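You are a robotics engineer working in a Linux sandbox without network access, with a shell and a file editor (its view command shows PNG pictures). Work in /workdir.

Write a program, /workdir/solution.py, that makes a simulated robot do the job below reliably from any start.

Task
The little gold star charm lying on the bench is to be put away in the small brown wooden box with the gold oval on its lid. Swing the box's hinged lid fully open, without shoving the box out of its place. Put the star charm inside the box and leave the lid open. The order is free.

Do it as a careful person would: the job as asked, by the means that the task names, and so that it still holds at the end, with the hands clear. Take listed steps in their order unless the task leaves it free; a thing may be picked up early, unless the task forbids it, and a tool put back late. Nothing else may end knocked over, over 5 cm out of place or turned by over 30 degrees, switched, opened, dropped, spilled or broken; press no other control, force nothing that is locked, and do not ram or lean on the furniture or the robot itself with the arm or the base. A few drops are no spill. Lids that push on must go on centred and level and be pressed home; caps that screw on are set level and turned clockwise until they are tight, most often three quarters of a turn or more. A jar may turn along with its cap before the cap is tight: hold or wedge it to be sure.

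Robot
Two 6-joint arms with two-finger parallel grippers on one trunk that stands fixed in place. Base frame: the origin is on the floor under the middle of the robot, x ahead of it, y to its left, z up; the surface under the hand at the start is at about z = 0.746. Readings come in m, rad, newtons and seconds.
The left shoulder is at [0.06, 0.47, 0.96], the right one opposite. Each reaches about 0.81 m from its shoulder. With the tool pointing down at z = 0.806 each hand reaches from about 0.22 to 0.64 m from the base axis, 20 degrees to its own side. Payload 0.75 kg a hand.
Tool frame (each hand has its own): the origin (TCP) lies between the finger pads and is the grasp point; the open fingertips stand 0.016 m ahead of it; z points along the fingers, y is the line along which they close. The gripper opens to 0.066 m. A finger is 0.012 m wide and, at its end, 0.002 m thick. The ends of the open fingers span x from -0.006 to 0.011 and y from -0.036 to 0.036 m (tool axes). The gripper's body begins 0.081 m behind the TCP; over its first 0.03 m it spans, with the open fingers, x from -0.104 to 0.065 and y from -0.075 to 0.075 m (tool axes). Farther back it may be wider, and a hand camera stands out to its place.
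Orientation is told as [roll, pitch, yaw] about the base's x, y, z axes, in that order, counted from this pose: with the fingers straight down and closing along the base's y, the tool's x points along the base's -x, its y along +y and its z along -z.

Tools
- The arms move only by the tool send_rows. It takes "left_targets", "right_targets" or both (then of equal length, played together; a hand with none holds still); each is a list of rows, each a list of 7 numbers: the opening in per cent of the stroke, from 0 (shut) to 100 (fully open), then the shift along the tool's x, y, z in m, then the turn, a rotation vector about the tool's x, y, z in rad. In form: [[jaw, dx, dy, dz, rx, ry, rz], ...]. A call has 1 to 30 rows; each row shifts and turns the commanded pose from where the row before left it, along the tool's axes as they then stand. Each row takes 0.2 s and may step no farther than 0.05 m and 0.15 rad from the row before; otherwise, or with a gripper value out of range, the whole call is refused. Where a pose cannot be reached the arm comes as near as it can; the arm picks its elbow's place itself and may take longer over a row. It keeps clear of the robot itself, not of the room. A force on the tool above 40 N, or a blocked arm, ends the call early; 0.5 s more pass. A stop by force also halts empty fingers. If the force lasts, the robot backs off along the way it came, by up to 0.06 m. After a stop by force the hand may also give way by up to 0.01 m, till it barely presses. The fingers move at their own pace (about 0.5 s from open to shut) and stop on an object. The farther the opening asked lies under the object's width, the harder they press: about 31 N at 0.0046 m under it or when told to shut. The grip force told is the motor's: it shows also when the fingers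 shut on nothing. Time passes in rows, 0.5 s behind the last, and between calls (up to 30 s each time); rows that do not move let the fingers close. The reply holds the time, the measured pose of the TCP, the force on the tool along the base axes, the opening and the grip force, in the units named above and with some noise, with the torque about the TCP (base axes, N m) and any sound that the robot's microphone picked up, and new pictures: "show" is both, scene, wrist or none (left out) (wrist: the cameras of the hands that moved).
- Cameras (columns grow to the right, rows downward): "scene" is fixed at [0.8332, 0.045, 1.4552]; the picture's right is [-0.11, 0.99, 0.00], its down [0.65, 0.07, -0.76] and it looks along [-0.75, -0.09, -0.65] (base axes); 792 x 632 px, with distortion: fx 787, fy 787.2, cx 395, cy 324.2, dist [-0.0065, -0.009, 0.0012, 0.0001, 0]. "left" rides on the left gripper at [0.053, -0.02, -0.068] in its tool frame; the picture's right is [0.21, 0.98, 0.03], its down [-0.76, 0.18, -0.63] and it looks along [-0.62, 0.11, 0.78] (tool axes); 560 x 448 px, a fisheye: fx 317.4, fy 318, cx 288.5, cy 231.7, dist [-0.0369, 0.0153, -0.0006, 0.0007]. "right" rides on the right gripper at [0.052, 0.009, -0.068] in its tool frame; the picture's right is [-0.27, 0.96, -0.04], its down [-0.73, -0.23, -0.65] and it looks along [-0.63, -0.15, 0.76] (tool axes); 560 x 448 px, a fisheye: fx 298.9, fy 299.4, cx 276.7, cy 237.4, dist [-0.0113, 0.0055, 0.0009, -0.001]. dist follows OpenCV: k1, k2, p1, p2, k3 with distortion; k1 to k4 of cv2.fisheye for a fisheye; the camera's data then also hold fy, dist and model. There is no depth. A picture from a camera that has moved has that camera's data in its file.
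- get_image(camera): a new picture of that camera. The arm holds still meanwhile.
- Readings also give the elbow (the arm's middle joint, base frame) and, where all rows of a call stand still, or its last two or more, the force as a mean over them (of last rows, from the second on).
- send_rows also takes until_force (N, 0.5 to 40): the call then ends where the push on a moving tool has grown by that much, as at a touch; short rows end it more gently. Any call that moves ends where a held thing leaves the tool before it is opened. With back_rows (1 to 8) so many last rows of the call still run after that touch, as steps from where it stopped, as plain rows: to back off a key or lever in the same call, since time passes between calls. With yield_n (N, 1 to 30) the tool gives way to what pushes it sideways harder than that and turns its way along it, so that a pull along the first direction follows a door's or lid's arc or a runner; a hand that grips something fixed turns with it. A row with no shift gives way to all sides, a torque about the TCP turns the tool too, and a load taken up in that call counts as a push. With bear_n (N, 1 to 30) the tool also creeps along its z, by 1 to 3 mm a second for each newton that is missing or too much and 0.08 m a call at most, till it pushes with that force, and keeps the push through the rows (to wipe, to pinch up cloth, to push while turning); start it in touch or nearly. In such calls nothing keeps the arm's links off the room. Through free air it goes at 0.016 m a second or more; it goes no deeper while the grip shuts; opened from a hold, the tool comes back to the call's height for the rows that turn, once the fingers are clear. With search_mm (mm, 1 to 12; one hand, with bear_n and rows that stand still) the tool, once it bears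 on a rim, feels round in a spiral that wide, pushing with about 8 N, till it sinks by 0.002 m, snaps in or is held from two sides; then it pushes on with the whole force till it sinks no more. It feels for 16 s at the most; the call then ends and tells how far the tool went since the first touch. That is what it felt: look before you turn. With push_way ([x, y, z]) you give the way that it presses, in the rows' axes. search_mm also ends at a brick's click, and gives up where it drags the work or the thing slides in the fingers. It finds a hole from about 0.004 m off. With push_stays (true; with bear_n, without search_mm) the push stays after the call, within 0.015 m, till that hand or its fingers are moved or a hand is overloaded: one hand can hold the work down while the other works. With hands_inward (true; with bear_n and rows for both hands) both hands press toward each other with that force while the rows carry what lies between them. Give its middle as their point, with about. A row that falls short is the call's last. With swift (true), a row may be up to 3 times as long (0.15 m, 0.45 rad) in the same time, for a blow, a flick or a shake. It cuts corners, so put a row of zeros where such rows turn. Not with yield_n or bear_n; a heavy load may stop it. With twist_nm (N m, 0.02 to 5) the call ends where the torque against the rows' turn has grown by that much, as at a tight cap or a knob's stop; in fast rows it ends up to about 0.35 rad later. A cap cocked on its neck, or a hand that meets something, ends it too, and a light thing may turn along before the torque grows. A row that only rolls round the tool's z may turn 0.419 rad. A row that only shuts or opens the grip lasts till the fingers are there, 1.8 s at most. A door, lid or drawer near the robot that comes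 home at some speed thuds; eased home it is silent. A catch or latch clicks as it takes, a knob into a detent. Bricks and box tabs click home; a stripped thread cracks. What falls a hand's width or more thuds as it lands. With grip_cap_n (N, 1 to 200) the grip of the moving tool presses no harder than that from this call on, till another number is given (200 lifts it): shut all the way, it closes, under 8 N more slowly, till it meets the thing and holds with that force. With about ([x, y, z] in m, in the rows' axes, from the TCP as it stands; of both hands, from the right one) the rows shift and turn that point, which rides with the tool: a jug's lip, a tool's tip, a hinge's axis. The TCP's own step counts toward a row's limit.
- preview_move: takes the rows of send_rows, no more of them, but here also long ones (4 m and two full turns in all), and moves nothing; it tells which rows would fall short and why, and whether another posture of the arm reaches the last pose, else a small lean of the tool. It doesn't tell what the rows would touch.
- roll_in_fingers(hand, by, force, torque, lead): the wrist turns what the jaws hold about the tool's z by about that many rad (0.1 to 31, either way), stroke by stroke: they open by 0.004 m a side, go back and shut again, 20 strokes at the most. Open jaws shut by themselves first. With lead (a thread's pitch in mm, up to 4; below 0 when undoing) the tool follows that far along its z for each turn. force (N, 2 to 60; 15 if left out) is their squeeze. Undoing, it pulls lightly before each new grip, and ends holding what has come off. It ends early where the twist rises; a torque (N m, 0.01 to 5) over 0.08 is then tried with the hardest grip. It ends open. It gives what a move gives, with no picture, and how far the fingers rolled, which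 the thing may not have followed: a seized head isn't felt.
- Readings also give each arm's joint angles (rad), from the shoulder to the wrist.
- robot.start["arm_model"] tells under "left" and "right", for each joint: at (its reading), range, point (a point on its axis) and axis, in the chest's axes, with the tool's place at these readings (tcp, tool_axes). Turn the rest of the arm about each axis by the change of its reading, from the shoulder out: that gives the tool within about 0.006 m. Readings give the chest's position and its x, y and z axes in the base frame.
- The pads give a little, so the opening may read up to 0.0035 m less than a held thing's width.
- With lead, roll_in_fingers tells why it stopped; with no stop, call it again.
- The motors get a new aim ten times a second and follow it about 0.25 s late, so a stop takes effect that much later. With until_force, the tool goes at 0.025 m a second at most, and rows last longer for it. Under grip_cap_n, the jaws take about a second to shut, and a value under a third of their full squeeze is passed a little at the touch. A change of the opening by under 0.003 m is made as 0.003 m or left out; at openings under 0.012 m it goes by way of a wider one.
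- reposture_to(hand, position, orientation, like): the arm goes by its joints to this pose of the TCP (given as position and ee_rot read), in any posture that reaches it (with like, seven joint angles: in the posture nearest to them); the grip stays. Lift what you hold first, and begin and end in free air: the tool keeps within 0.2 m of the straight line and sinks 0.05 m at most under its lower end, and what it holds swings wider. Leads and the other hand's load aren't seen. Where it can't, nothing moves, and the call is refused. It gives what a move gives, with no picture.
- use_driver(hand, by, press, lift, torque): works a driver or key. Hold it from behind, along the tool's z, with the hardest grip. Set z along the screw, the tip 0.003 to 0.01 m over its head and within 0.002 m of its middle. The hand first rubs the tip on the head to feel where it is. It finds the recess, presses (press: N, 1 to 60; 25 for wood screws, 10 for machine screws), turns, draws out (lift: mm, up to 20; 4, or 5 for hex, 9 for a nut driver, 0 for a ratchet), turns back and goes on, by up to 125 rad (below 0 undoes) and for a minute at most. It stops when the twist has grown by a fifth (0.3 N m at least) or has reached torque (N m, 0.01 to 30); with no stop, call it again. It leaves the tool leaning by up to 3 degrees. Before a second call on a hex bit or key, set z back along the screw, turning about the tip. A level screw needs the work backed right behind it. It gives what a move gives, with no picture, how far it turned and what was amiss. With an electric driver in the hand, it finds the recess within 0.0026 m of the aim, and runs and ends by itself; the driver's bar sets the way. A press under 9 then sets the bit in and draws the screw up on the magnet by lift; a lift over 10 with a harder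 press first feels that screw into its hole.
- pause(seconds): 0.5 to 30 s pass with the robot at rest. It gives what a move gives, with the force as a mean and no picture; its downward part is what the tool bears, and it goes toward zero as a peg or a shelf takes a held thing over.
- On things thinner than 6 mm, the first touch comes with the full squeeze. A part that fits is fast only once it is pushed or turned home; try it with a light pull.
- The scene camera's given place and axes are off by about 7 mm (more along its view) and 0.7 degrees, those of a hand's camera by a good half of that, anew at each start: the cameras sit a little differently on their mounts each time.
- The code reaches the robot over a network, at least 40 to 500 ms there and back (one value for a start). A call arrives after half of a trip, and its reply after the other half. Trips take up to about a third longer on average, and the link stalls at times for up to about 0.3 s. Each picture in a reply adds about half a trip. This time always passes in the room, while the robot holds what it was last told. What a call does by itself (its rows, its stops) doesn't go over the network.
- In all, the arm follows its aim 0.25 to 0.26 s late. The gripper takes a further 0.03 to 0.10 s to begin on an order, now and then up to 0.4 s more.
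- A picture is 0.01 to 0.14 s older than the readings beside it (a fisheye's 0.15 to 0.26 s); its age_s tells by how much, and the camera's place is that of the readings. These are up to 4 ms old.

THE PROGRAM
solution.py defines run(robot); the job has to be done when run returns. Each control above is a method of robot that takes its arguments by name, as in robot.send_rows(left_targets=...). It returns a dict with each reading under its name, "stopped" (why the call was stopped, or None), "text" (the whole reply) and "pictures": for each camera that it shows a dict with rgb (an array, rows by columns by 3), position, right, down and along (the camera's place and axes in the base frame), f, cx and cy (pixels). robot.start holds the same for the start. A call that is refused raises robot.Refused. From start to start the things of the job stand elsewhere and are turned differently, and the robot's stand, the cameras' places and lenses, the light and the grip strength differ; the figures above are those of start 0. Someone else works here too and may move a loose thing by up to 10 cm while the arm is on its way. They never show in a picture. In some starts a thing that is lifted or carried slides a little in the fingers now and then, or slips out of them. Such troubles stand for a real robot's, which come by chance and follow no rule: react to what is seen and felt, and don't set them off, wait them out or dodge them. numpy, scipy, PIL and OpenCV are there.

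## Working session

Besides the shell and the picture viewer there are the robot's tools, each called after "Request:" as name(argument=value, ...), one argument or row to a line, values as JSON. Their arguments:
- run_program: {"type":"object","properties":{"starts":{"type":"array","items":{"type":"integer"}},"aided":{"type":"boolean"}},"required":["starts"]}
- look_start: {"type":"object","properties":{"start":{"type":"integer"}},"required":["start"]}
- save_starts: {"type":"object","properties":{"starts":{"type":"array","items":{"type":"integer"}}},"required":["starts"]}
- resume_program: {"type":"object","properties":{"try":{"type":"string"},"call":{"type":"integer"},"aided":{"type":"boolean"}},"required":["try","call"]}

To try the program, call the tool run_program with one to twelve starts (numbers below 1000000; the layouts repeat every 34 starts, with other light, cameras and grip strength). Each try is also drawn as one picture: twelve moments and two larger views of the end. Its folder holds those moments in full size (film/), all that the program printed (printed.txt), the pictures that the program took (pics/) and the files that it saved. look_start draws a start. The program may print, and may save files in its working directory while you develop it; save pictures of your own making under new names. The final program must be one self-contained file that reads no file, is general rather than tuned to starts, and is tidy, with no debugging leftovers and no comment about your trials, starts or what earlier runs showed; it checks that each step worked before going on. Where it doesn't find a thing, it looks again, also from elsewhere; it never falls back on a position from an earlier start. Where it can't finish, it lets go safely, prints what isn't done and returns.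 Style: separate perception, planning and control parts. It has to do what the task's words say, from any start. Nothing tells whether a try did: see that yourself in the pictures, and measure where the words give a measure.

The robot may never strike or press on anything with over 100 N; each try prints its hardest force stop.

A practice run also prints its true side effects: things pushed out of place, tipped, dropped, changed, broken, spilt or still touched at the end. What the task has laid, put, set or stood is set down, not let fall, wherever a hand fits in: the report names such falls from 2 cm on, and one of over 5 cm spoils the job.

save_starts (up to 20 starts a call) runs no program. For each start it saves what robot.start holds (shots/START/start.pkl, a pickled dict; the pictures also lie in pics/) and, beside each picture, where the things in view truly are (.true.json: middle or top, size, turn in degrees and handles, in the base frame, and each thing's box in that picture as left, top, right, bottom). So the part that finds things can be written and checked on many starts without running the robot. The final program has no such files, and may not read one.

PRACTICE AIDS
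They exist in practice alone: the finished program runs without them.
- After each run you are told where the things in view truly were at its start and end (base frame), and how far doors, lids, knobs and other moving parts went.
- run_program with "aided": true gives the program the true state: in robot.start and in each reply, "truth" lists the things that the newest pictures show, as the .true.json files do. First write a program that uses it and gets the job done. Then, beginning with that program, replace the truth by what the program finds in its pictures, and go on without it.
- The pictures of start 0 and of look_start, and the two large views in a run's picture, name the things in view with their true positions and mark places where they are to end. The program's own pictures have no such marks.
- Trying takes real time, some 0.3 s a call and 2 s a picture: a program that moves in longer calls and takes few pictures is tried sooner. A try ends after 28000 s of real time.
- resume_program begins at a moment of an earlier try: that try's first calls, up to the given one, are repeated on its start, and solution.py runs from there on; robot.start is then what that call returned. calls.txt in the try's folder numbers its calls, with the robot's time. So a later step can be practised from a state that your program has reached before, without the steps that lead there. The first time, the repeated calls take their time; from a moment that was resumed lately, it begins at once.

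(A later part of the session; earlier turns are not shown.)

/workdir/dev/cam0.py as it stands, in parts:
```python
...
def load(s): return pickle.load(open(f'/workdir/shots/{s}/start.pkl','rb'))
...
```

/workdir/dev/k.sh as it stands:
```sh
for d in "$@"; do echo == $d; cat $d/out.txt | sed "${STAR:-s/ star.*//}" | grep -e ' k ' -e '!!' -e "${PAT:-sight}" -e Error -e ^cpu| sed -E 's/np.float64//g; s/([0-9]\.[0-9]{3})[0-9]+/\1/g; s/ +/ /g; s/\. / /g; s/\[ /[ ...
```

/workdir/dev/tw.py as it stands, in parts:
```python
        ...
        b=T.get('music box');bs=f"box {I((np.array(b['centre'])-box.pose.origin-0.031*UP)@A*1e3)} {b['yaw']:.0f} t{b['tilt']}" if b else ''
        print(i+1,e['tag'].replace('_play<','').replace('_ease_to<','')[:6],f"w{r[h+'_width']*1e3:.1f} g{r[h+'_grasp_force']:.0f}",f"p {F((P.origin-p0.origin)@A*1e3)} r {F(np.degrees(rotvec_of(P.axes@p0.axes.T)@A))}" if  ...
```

Request:
run_program(
  starts=[0,5,7],
  aided=true,
)

```text
start 0: the program ran to its end; ended at 188 s after 94 calls; force stops 0; side effects: none; picture: runs/035_start0/film.png
truly, at the start (base frame, m): music box lid middle [0.282, 0.133, 0.819], turned to 6.6 degrees (shut 0.0, open 100.0); star charm middle [0.416, -0.213, 0.749], turned -110.0 degrees; music box middle [0.282, 0.133, 0.777], turned 82.0 degrees; music box crank middle [0.346, 0.141, 0.776], turned to 0.5 degrees (shut 0.0, open 360.0); brush washer key middle [0.499, -0.234, 0.774], slid to -0.0 (shut 0.0, open 0.002); bangle middle [0.55, 0.029, 0.755], turned -101.0 degrees; ring dish middle [0.553, 0.047, 0.752], turned -101.0 degrees; nail drill switch middle [0.52, 0.268, 0.776], slid to 0.0 (shut 0.0, open 0.008); ring middle [0.545, 0.092, 0.753], turned -101.0 degrees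; make-up brush middle [0.572, -0.076, 0.756], turned -2.0 degrees; make-up brush middle [0.571, -0.106, 0.756], turned -2.0 degrees; brush washer mat middle [0.567, -0.236, 0.78], turned to -0.0 degrees (shut 0.0, open 360.0); brush washer middle [0.553, -0.235, 0.785], turned -92.0 degrees; make-up brush middle [0.57, -0.136, 0.756], turned -2.0 degrees; nail drill middle [0.522, 0.265, 0.759], turned -62.0 degrees; ring middle [0.58, 0.085, 0.754], turned -101.0 degrees
truly, at the end (base frame, m): 
truly, parts that move: music box lid turns from 0 (shut) to 100 (open) degrees: 6.6 at the start, 6 to 100 on the way, 100 at the end; music box crank turns from 0 (shut) to 360 (open) degrees: 0.5 at the start, 0.5 to 0.8 on the way, 0.8 at the end; brush washer key slides from 0 (shut) to 2 (open) mm: -0 at the start, -0 to -0 on the way, -0 at the end; nail drill switch slides from 0 (shut) to 8 (open) mm: 0 at the start, 0 to 0 on the way, 0 at the end; brush washer mat turns from 0 (shut) to 360 (open) degrees: -0 at the start, -0 to -0 on the way, -0 at the end; nail drill bit turns from 0 (shut) to 360 (open) degrees: 0 at the start, 0 to 0 on the way, 0 at the end; bag sealer arm turns from 0 (shut) to 18 (open) degrees: -0 at the start, -0 to -0 on the way, -0 at the end; music box swan turns from 0 (shut) to 360 (open) degrees: -0.3 at the start, -0.3 to -0.3 on the way, -0.3 at the end
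The lid is open and the star lies in the box.

start 5: the program ran to its end; ended at 130 s after 70 calls; force stops 0; side effects: none; picture: runs/035_start5/film.png
truly, at the start (base frame, m): music box lid middle [0.363, 0.138, 0.826], turned to 18.2 degrees (shut 0.0, open 100.0); star charm middle [0.292, -0.004, 0.748], turned 129.0 degrees; music box middle [0.362, 0.135, 0.776], turned -30.0 degrees; music box crank middle [0.345, 0.073, 0.775], turned to 0.5 degrees (shut 0.0, open 360.0); music box swan middle [0.362, 0.135, 0.78], turned to 0.0 degrees (shut 0.0, open 360.0); brush washer key middle [0.489, -0.135, 0.773], slid to -0.0 (shut 0.0, open 0.002); brush washer mat middle [0.557, -0.128, 0.779], turned to -0.0 degrees (shut 0.0, open 360.0); brush washer middle [0.543, -0.129, 0.784], turned -84.0 degrees; make-up brush middle [0.543, 0.001, 0.755], turned 6.0 degrees; make-up brush middle [0.54, 0.043, 0.755], turned -4.0 degrees; make-up brush middle [0.551, -0.034, 0.755], turned -8.0 degrees; bangle middle [0.552, 0.138, 0.754], turned -78.0 degrees; nail drill bit middle [0.407, 0.233, 0.757], turned to 0.0 degrees (shut 0.0, open 360.0); ring dish middle [0.548, 0.154, 0.751], turned -78.0 degrees; ring middle [0.523, 0.189, 0.752], turned -78.0 degrees; water jug middle [0.556, -0.277, 0.808], turned -104.0 degrees
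truly, at the end (base frame, m): 
truly, parts that move: music box lid turns from 0 (shut) to 100 (open) degrees: 18.2 at the start, 17.8 to 98.1 on the way, 98.1 at the end; music box crank turns from 0 (shut) to 360 (open) degrees: 0.5 at the start, 0.5 to 1 on the way, 1 at the end; music box swan turns from 0 (shut) to 360 (open) degrees: 0 at the start, -0.1 to 0 on the way, -0.1 at the end; brush washer key slides from 0 (shut) to 2 (open) mm: -0 at the start, -0 to -0 on the way, -0 at the end; brush washer mat turns from 0 (shut) to 360 (open) degrees: -0 at the start, -0 to -0 on the way, -0 at the end; nail drill bit turns from 0 (shut) to 360 (open) degrees: 0 at the start, 0 to 0 on the way, 0 at the end; nail drill switch slides from 0 (shut) to 8 (open) mm: 0 at the start, 0 to 0 on the way, 0 at the end; bag sealer arm turns from 0 (shut) to 18 (open) degrees: -0 at the start, -0 to -0 on the way, -0 at the end
The lid is open and the star lies in the box.

start 7: the program ran to its end; ended at 248 s after 137 calls; force stops 0; side effects: none; picture: runs/035_start7/film.png
truly, at the start (base frame, m): music box lid middle [0.373, 0.198, 0.824], turned to 13.1 degrees (shut 0.0, open 100.0); star charm middle [0.419, -0.145, 0.75], turned -118.0 degrees; music box middle [0.373, 0.197, 0.778], turned 24.0 degrees; brush washer key middle [0.471, -0.099, 0.775], slid to -0.0 (shut 0.0, open 0.002); music box crank middle [0.414, 0.147, 0.777], turned to 0.5 degrees (shut 0.0, open 360.0); nail drill switch middle [0.383, 0.367, 0.776], slid to 0.0 (shut 0.0, open 0.008); nail drill bit middle [0.421, 0.283, 0.758], turned to 0.0 degrees (shut 0.0, open 360.0); make-up brush middle [0.472, 0.029, 0.757], turned 13.0 degrees; nail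 polish cap middle [0.494, 0.383, 0.802], turned -68.0 degrees; nail drill middle [0.385, 0.363, 0.759], turned -66.0 degrees; brush washer mat middle [0.538, -0.092, 0.78], turned to -0.0 degrees (shut 0.0, open 360.0); brush washer middle [0.525, -0.093, 0.785], turned -85.0 degrees; felt cleaning pad middle [0.512, 0.287, 0.76]; nail polish cap middle [0.525, 0.413, 0.802], turned -82.0 degrees; make-up brush middle [0.502, 0.09, 0.757], turned 4.0 degrees; make-up brush middle [0.529, 0.007, 0.757], turned 5.0 degrees
truly, at the end (base frame, m): music box lid middle [0.35, 0.249, 0.852], turned to 99.7 degrees (shut 0.0, open 100.0); star charm middle [0.333, 0.2, 0.778], turned -64.0 degrees; music box middle [0.372, 0.2, 0.778], turned 24.0 degrees; bag sealer arm middle [0.427, -0.497, 0.813], turned to -0.0 degrees (shut 0.0, open 18.0); nail polish cap middle [0.494, 0.383, 0.802], turned -68.0 degrees; nail drill switch middle [0.383, 0.367, 0.776], slid to 0.0 (shut 0.0, open 0.008); nail polish cap middle [0.522, 0.449, 0.802], turned -109.0 degrees; nail polish cap middle [0.525, 0.413, 0.802], turned -82.0 degrees; packing board middle [0.349, -0.502, 0.759], turned -84.0 degrees; nail drill middle [0.385, 0.363, 0.759], turned -66.0 degrees; bag sealer middle [0.428, -0.515, 0.772], turned -85.0 degrees; gel brush pot middle [0.49, 0.521, 0.789], turned -85.0 degrees; loose nail tip middle [0.405, 0.493, 0.749], turned 40.0 degrees; loose nail tip middle [0.441, 0.486, 0.749], turned -65.0 degrees; nail polish bottle middle [0.522, 0.449, 0.77], turned -109.0 degrees; nail drill bit middle [0.421, 0.283, 0.758], turned to 0.0 degrees (shut 0.0, open 360.0)
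truly, parts that move: music box lid turns from 0 (shut) to 100 (open) degrees: 13.1 at the start, 13 to 99.7 on the way, 99.7 at the end; brush washer key slides from 0 (shut) to 2 (open) mm: -0 at the start, -0 to -0 on the way, -0 at the end; music box crank turns from 0 (shut) to 360 (open) degrees: 0.5 at the start, 0.5 to 0.6 on the way, 0.6 at the end; nail drill switch slides from 0 (shut) to 8 (open) mm: 0 at the start, 0 to 0 on the way, 0 at the end; nail drill bit turns from 0 (shut) to 360 (open) degrees: 0 at the start, 0 to 0 on the way, 0 at the end; brush washer mat turns from 0 (shut) to 360 (open) degrees: -0 at the start, -0 to -0 on the way, -0 at the end; bag sealer arm turns from 0 (shut) to 18 (open) degrees: -0 at the start, -0 to -0 on the way, -0 at the end; music box swan turns from 0 (shut) to 360 (open) degrees: 0 at the start, 0 to 0 on the way, 0 at the end
Setback: the work is not where it was.
Setback: the left hand was stopped: stopped in row 19 (left hand): the held thing left the tool; the commanded pose is now the measured one.
Setback: the left hand was stopped: stopped in row 13 (left hand): the held thing left the tool; the commanded pose is now the measured one.
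The lid is open and the star lies in the box.
```

```bash
cd /workdir && PAT=xxx bash dev/k.sh runs/035_start7 runs/035_start0; grep -A40 plan_grip runs/035_start0/out.txt | sed -E 's/np.float64//g; s/ +/ /g; s/\. / /g; s/\[ /[/g; s/\.?\s?\]/]/g; s/_ease_to<//; s/glide<//; s/0\.([0-9]{2,3})/.\1/g; s/, /,/g' | cut -c1-190
```

```text
== runs/035_start7
 k plan_stroke 6 Stroke('left',cs=-1,slant=0,lean=(0.325),begin=(0.223),end=(0.989)) 
 k plan_stroke 20 Stroke('left',cs=-1,slant=0,lean=(0.325),begin=(1.024),end=(1.755)) 
 k locate_star 39 [427.4 -134 744.5] 1.15 
 k plan_grip 39 Grip('left',corner=0,lean=(-0.9)) cpu3
 k refind_star 45 [421 -145.1 744.5] d [-6.4 -11.1] 0 1.31 
 k refind_star 47 [420.4 -83.1 744.5] d [-0.6 62] 0 1.29 
 !! Setback 47 the work is not where it was
 k plan_grip 47 Grip('left',corner=0,lean=(-0.600)) cpu3
 k refind_star 53 [421.4 -82.8 744.5] d [1 .3] 0 1.38 
 k refind_star 55 [421.7 -82.5 744.5] d [.3 .3] 0 1.40 
 k refind_star 61 [421.3 -81.5 744.2] d [-0.4 1] 0 1.37 
 k pick_star 63 w 24.3 cpu3
 !! 64 stopped in row 19 (left hand): the held thing left the tool; [] thud
 !! Setback 64 the left hand was stopped: stopped in row 19 (left hand): the held thing left the tool; the commanded pose is now the measured one
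 k locate_star 70 [279.3 159.3 744.5] 1.31 
 k plan_grip 70 Grip('left',corner=0,lean=(0.6)) cpu3
 k refind_star 76 [274.9 147.1 744.5] d [-4.4 -12.2] 2 1.39 
 k refind_star 78 [275.2 147.5 744.5] d [.3 .4] 0 1.38 
 k refind_star 85 [275.5 147.2 745.3] d [.3 -0.3] 0 1.39 
 k pick_star 87 w 24.3 cpu4
 !! 88 stopped in row 13 (left hand): the held thing left the tool; [] None
 !! Setback 88 the left hand was stopped: stopped in row 13 (left hand): the held thing left the tool; the commanded pose is now the measured one
 k locate_star 100 [303.3 166 744.6] 1.30 cpu5
 k plan_grip 100 Grip('left',corner=2,lean=(-0.300)) cpu3
 k refind_star 106 [304.3 167.7 744.6] d [1 1.7] 0 1.40 
 k refind_star 108 [303.3 168.1 744.6] d [-1 .4] 0 1.45 
 k refind_star 113 [300.3 165.7 748.1] d [-3 -2.4] 2 1.36 
 k refind_star 120 [301.3 166.7 746.8] d [1 1] -2 1.37 
 k pick_star 122 w 24.3 cpu4
 k locate_star 136 None 
cpu 35.8
== runs/035_start0
 k plan_stroke 6 Stroke('left',cs=-1,slant=0,lean=(0.325),begin=(0.125),end=(0.940)) 
 k plan_stroke 20 Stroke('left',cs=1,slant=0,lean=(0.325),begin=(0.927),end=(1.755)) 
 k plan_stroke 35 Stroke('left',cs=1,slant=0,lean=(-0.049),begin=(1.687),end=(1.755)) 
 k locate_star 55 [428 -212.7 750.5] 1.29 
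 k plan_grip 55 Grip('right',corner=2,lean=(-1.110e-16)) cpu3
 k refind_star 65 [426.3 -215 750.5] d [-1.7 -2.3] 2 1.36 
 k refind_star 67 [427.3 -215.3 750.5] d [1 -0.3] 0 1.42 
 k refind_star 74 [425.6 -215 753.9] d [-1.7 .3] 0 1.41 
 k pick_star 76 w 24.4 cpu4
 k locate_star 92 None 
cpu 15.0
 k plan_grip 55 Grip(hand='right',corner=2,lean=(-1.1102230246251565e-16)) cpu3
56 l travel<travel<park at [368.3 439.5 1040.3] miss [-1.8 -0.5 0.2] w 65.8 F [8 -1 1] 
58 r travel<travel<view_from_above at [284.9 91.2 919.5] miss [-1.2 0.5 0.7] w 66.0 F [-9 -20 -2] lid 100.0 box [.278,.135,.777] 82.0 t0 star [.416,-.213,.749] t0
 sight 59 right .85 [-3.2 -13.1 -12.9] [-2.6 -1.1 2.3] lid 100.3 box [285.8 133.5 747.1] -7.0 lid 100.0 box [.278,.135,.777] 82.0 t0 star [.416,-.213,.749] t0
60 r travel<travel<home_in at [429.5 -210.9 837.1] miss [0.7 -0 -0.5] w 43.9 F [14 12 -6] lid 100.0 box [.278,.135,.777] 82.0 t0 star [.416,-.213,.749] t0
61 r limber<home_in<pick_star at [429.8 -199.9 849.2] miss [-0.7 1.2 -0.4] w 43.9 F [-2 -2 -9] lid 100.0 box [.278,.135,.777] 82.0 t0 star [.416,-.213,.749] t0
62 r limber<home_in<pick_star at [436.4 -204.7 849.9] miss [-1.2 0.5 -1] w 43.9 F [-14 -9 0] lid 100.0 box [.278,.135,.777] 82.0 t0 star [.416,-.213,.749] t0
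63 r limber<home_in<pick_star at [433 -207.6 838.7] miss [0.5 1.1 -0] w 43.9 F [2 2 6] lid 100.0 box [.278,.135,.777] 82.0 t0 star [.416,-.213,.749] t0
64 r limber<home_in<pick_star at [429.4 -210.5 836.3] miss [-0.2 0.4 -0.8] w 43.9 F [15 10 -3] lid 100.0 box [.278,.135,.777] 82.0 t0 star [.416,-.213,.749] t0
 k refind_star 65 [426.3 -215 750.5] d [-1.7 -2.3] 2 1.36 
66 r settle<<lambda> at [426 -211 779.2] miss [-1 2.1 1.6] w 43.9 F [3 3 6] lid 100.0 box [.278,.135,.777] 82.0 t0 star [.416,-.213,.749] t0
 k refind_star 67 [427.3 -215.3 750.5] d [1 -0.3] 0 1.42 
68 r settle<touch_down at [428.1 -211.7 756.7] miss [0.2 1.7 1.1] w 43.9 F [-8 -5 5] lid 100.0 box [.278,.135,.777] 82.0 t0 star [.416,-.213,.749] t0
69 r settle<touch_down at [425.5 -214.2 753] miss [-2.4 -0.8 -2.4] w 43.9 F [-3 -1 4] lid 100.0 box [.278,.135,.777] 82.0 t0 star [.416,-.213,.749] t0
70 r settle<touch_down at [428 -213 755.4] miss [0 0.4 -0.2] w 43.9 F [-1 -1 -9] lid 100.0 box [.278,.135,.777] 82.0 t0 star [.416,-.213,.749] t0
71 r touch_down<stand_astride_star at [426.8 -213.4 750.7] miss [-1.1 0 1.2] w 43.7 F [1 0 10] lid 100.0 box [.278,.135,.777] 82.0 t0 star [.416,-.213,.749] t0
72 r touch_down<stand_astride_star at [427 -213.1 750.6] miss [-0.8 0.2 5.1] w 43.0 F [-6 -6 17] lid 100.0 box [.278,.135,.777] 82.0 t0 star [.416,-.213,.749] t0
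73 r relax<touch_down at [426.5 -212 750.9] w 43.9 F [-1 -2 -0] lid 100.0 box [.278,.135,.777] 82.0 t0 star [.416,-.213,.749] t0
 k refind_star 74 [425.6 -215 753.9] d [-1.7 0.3] 0 1.41 
75 r set_jaws<pick_star<g at [426.3 -211.6 750.9] w 24.4 F [4 2 -0] lid 100.0 box [.278,.135,.777] 82.0 t0 star [.417,-.21,.749] t0
76 r pick_star<g at [425.7 -211.7 864.3] miss [-0.7 1.4 0.4] w 24.4 F [-1 -1 -9] lid 100.0 box [.278,.135,.777] 82.0 t0 star [.417,-.211,.863] t0
 k pick_star 76 w 24.4 cpu4
78 r travel<travel<home_in at [289 73.7 850.5] miss [1.5 -1.4 -1.4] w 24.4 F [-11 -18 2] lid 100.0 box [.278,.135,.777] 82.0 t0 star [.282,.071,.85] t32
79 r limber<home_in<deliver_star at [284.1 80.6 864.6] miss [0.6 -1.2 -3.1] w 24.4 F [1 1 -8] lid 100.0 box [.278,.135,.777] 82.0 t0 star [.277,.078,.864] t34
80 r limber<home_in<deliver_star at [289.5 79 866.2] miss [-0.8 -0.5 -0.7] w 24.4 F [-13 -20 1] lid 100.0 box [.278,.135,.777] 82.0 t0 star [.282,.076,.865] t33
81 r limber<home_in<deliver_star at [291 75.5 853] miss [0 -0.7 -0.7] w 24.4 F [1 0 4] lid 100.0 box [.278,.135,.777] 82.0 t0 star [.284,.073,.852] t33
82 r limber<home_in<deliver_star at [289.1 72.7 849.4] miss [0.2 -1 -1.1] w 24.4 F [16 22 -5] lid 100.0 box [.278,.135,.777] 82.0 t0 star [.282,.07,.849] t32
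 sight 83 right 0.8 [-0.3 4.6 0.7] [0.6 -0.6 0.8] lid 101.2 box [284.9 136.1 746.4] -7.1 lid 100.0 box [.278,.135,.777] 82.0 t0 star [.282,.07,.849] t32
84 r settle<<lambda> at [276 93.8 822.4] miss [0.3 1.2 0.9] w 24.4 F [-9 -16 4] lid 100.0 box [.278,.135,.777] 82.0 t0 star [.269,.092,.823] t32
 sight 85 right .78 [1.3 0.8 0.2] [0.4 -0.4 0.1] lid 101.7 box [285.1 136.1 746.3] -7.2 lid 100.0 box [.278,.135,.777] 82.0 t0 star [.269,.092,.823] t32
86 r settle<deliver_star at [270.7 100.1 805.8] miss [0.4 -0.1 -0.2] w 24.4 F [-8 -16 4] lid 100.0 box [.278,.135,.777] 82.0 t0 star [.263,.098,.806] t33
87 r deliver_star<advance at [264.4 109.3 787.7] miss [0.8 -0.3 0.4] w 24.4 F [-10 -20 5] lid 100.0 box [.278,.135,.777] 82.0 t0 star [.257,.108,.788] t33
88 r set_jaws<deliver_star<advance at [264.5 110.8 788.3] w 30.4 F [-12 -24 3] lid 100.0 box [.278,.135,.777] 82.0 t0 star [.255,.111,.777] t0
89 r deliver_star<advance at [286.9 77.3 852] miss [0.4 -0.3 0.9] w 30.4 F [12 20 -5] lid 100.0 box [.278,.135,.777] 82.0 t0 star [.255,.111,.777] t0
91 r travel<travel<view_from_above at [285.6 93.4 922] miss [0.5 0.2 4.3] w 66.0 F [7 14 -2] lid 100.0 box [.278,.135,.777] 82.0 t0 star [.255,.111,.777] t0
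 sight 92 right .88 [0.9 -3.9 -0.7] [-0.3 -0 -0.4] lid 101.4 box [286 134.4 745.7] -7.6 lid 100.0 box [.278,.135,.777] 82.0 t0 star [.255,.111,.777] t0
 k star_in_box 92 [-17.9 -26.7 33] 1.31 
 k locate_star 92 None 
94 r travel<travel<park at [368.8 -441.4 1041.3] miss [-1.3 -1.3 1.1] w 66.0 F [14 2 4] lid 100.0 box [.278,.135,.777] 82.0 t0 star [.255,.111,.777] t0
cpu 15.0
```

View /workdir/runs/035_start7/film.png

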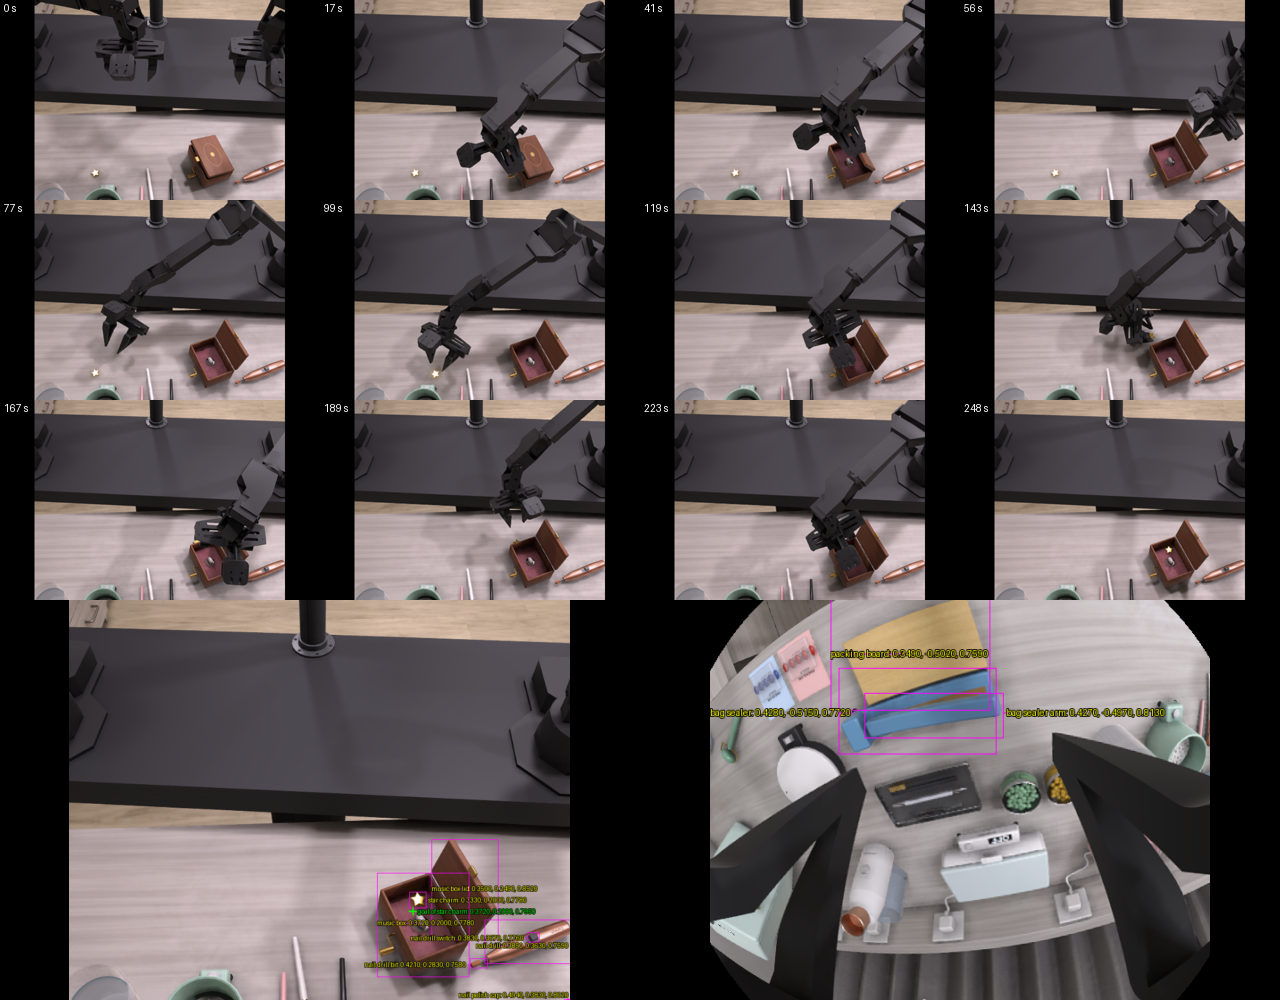

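```bash
cd /workdir && cat > dev/st.sh <<'E'
# usage: st.sh dir fromcall tocall : star-centred log
awk -v a=$2 -v b=$3 '/^[0-9]/{c=$1} c>=a&&c<=b' $1/out.txt | sed -E 's/ lid [-0-9.]+ box \[[^]]*\] [-0-9.]+ t[0-9]+//; s/np.float64//g; s/ +/ /g; s/\. / /g; s/\[ /[/g; s/\.?\s?\]/]/g; s/_ease_to<//; s/glide<//; s/travel<travel/travel/; s/([ [-])0\./\1./g; s/, /,/g' | cut -c1-150
E
bash dev/st.sh runs/035_start7 57 66;  bash dev/st.sh runs/035_start7 82 90; bash dev/st.sh runs/035_start7 109 124; python - <<'E'
import pickle
D=pickle.load(open('/workdir/runs/035_start7/log.pkl','rb'))
for i in (62,63,64,88): r=D['log'][i-1]['r'];print(i,r['left_grasp_force'],r['clock'],len(D['log'][i-1]['kw']['left_targets']))
E
```

```text
57 l touch_down<stand_astride_star at [427 -83.5 748.7] miss [1.1 -.9 2.7] w 43.9 F [-7 11 6] star [.418,-.083,.75] t0
58 l touch_down<stand_astride_star at [427.1 -83.5 743.6] miss [1.2 -.9 1.6] w 43.9 F [-7 16 6] star [.418,-.083,.75] t0
59 l touch_down<stand_astride_star at [427.1 -83.7 743.4] miss [1.2 -1.1 5.4] w 44.4 F [-5 4 12] star [.418,-.083,.75] t0
60 l relax<touch_down at [427 -84 743.7] w 43.9 F [-7 17 1] star [.418,-.083,.75] t0
 k refind_star 61 [421.3 -81.5 744.2] d [-.4 1] 0 1.37 
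62 l set_jaws<pick_star<g at [427.2 -84.2 744.2] w 24.3 F [-2 4 0] star [.418,-.084,.75] t0
63 l pick_star<g at [381.2 -55.6 855.5] miss [.1 1.1 1.4] w 24.3 F [-1 3 -10] star [.371,-.053,.86] t0
 k pick_star 63 w 24.3 cpu3
 !! 64 stopped in row 19 (left hand): the held thing left the tool; [] thud
 !! Setback 64 the left hand was stopped: stopped in row 19 (left hand): the held thing left the tool; the commanded pose is now the measured one
65 l set_jaws<recover at [360.8 163.2 853] miss [6.7 -11.7 -1.6] w .0 F [5 -7 2] star [.269,.147,.75] t0
66 l travel<view_from_above at [400 203.2 925.2] miss [.4 0 5.9] w 65.8 F [12 -9 -2] star [.269,.147,.75] t0
 sight 67 left .86 [-.1 .4 -.2] [0 .1 .1] lid 99.0 box [377.8 203.5 741.5] -65.7 star [.269,.147,.75] t0
 k star_in_box 67 None 
 k locate_star 70 [279.3 159.3 744.5] 1.31 
 k plan_grip 70 Grip(hand='left',corner=0,lean=(0.6)) cpu3
82 l touch_down<stand_astride_star at [276.6 150 744.7] miss [-.5 -1.2 2.8] w 45.1 F [1 -4 6] star [.269,.147,.75] t0
83 l touch_down<stand_astride_star at [278.1 148.3 744.8] miss [1 -2.8 6.8] w 45.4 F [-5 5 12] star [.269,.147,.75] t0
84 l relax<touch_down at [278 148.3 744.8] w 45.4 F [-1 -2 0] star [.269,.147,.75] t0
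 k refind_star 85 [275.5 147.2 745.3] d [.3 -.3] 0 1.39 
86 l set_jaws<pick_star<g at [278.4 148.4 744.9] w 24.3 F [2 -4 0] star [.271,.147,.75] t0
87 l pick_star<g at [280.4 100.7 852.9] miss [1 .5 -2.4] w 24.3 F [-0 4 -10] star [.273,.101,.858] t1
 k pick_star 87 w 24.3 cpu4
 !! 88 stopped in row 13 (left hand): the held thing left the tool; [] None
 !! Setback 88 the left hand was stopped: stopped in row 13 (left hand): the held thing left the tool; the commanded pose is now the measured one
89 l set_jaws<recover at [309.2 127.7 853.5] miss [-42.1 -46 2.3] w .0 F [-7 12 -2] star [.296,.167,.75] t180
90 l travel<view_from_above at [398.8 202.7 923.9] miss [-.9 -.8 4.6] w 65.8 F [19 -14 1] star [.296,.167,.75] t180
 sight 91 left .87 [-.1 -.3 .2] [0 .1 .2] lid 99.2 box [377.9 203.2 741.6] -65.6 star [.296,.167,.75] t180
 k star_in_box 91 None 
109 l settle<touch_down at [305 171.1 749.8] miss [-0 -.1 -.7] w 44.9 F [-0 -1 7] star [.296,.167,.75] t180
110 l touch_down<stand_astride_star at [305.1 170.9 744.9] miss [0 -.4 .4] w 45.1 F [-0 -1 10] star [.296,.167,.75] t180
111 l touch_down<stand_astride_star at [305.3 170.5 744.9] miss [.2 -.7 4.4] w 45.7 F [-3 0 17] star [.296,.167,.75] t180
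112 l relax<touch_down at [305.9 168.9 746] w 44.9 F [-5 8 0] star [.296,.167,.75] t180
 k refind_star 113 [300.3 165.7 748.1] d [-3 -2.4] 2 1.36 
114 l stand_astride_star<pick_star at [305.3 169 755.2] miss [-.6 0 -2.8] w 44.9 F [-1 4 -11] star [.296,.167,.75] t180
115 l settle<touch_down at [301.6 168.1 754.2] miss [-.3 -.8 .1] w 44.9 F [2 -2 4] star [.296,.167,.75] t180
116 l touch_down<stand_astride_star at [302.7 168.6 748.5] miss [.7 -.3 .5] w 44.9 F [-7 10 7] star [.296,.167,.75] t180
117 l touch_down<stand_astride_star at [301.5 169.8 744.7] miss [-.5 .9 .7] w 45.1 F [2 -2 8] star [.296,.167,.75] t180
118 l touch_down<stand_astride_star at [301.8 169.3 744.7] miss [-.2 .4 4.6] w 46.1 F [-0 -1 17] star [.296,.167,.75] t180
119 l relax<touch_down at [301.3 169.6 744.7] w 44.9 F [-5 8 -2] star [.296,.167,.75] t180
 k refind_star 120 [301.3 166.7 746.8] d [1 1] -2 1.37 
121 l set_jaws<pick_star<g at [301.6 169.6 744.7] w 24.3 F [-5 9 0] star [.296,.168,.75] t180
122 l pick_star<g at [279.7 158.6 856.6] miss [.3 .8 -.1] w 24.3 F [-0 2 -11] star [.273,.157,.861] t180
 k pick_star 122 w 24.3 cpu4
123 l travel<home_in at [355.4 173.2 852.3] miss [1 -1.8 -2.4] w 24.3 F [-15 15 -1] star [.349,.171,.858] t152
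124 l limber<home_in<deliver_star at [364.2 174.2 861.3] miss [-.4 -.2 -3.3] w 24.3 F [-4 2 -8] star [.358,.172,.868] t153
62 14.7 107.9 2
63 14.9 111.7 16
64 9.5 119.2 21
88 8.3 162.1 30
```

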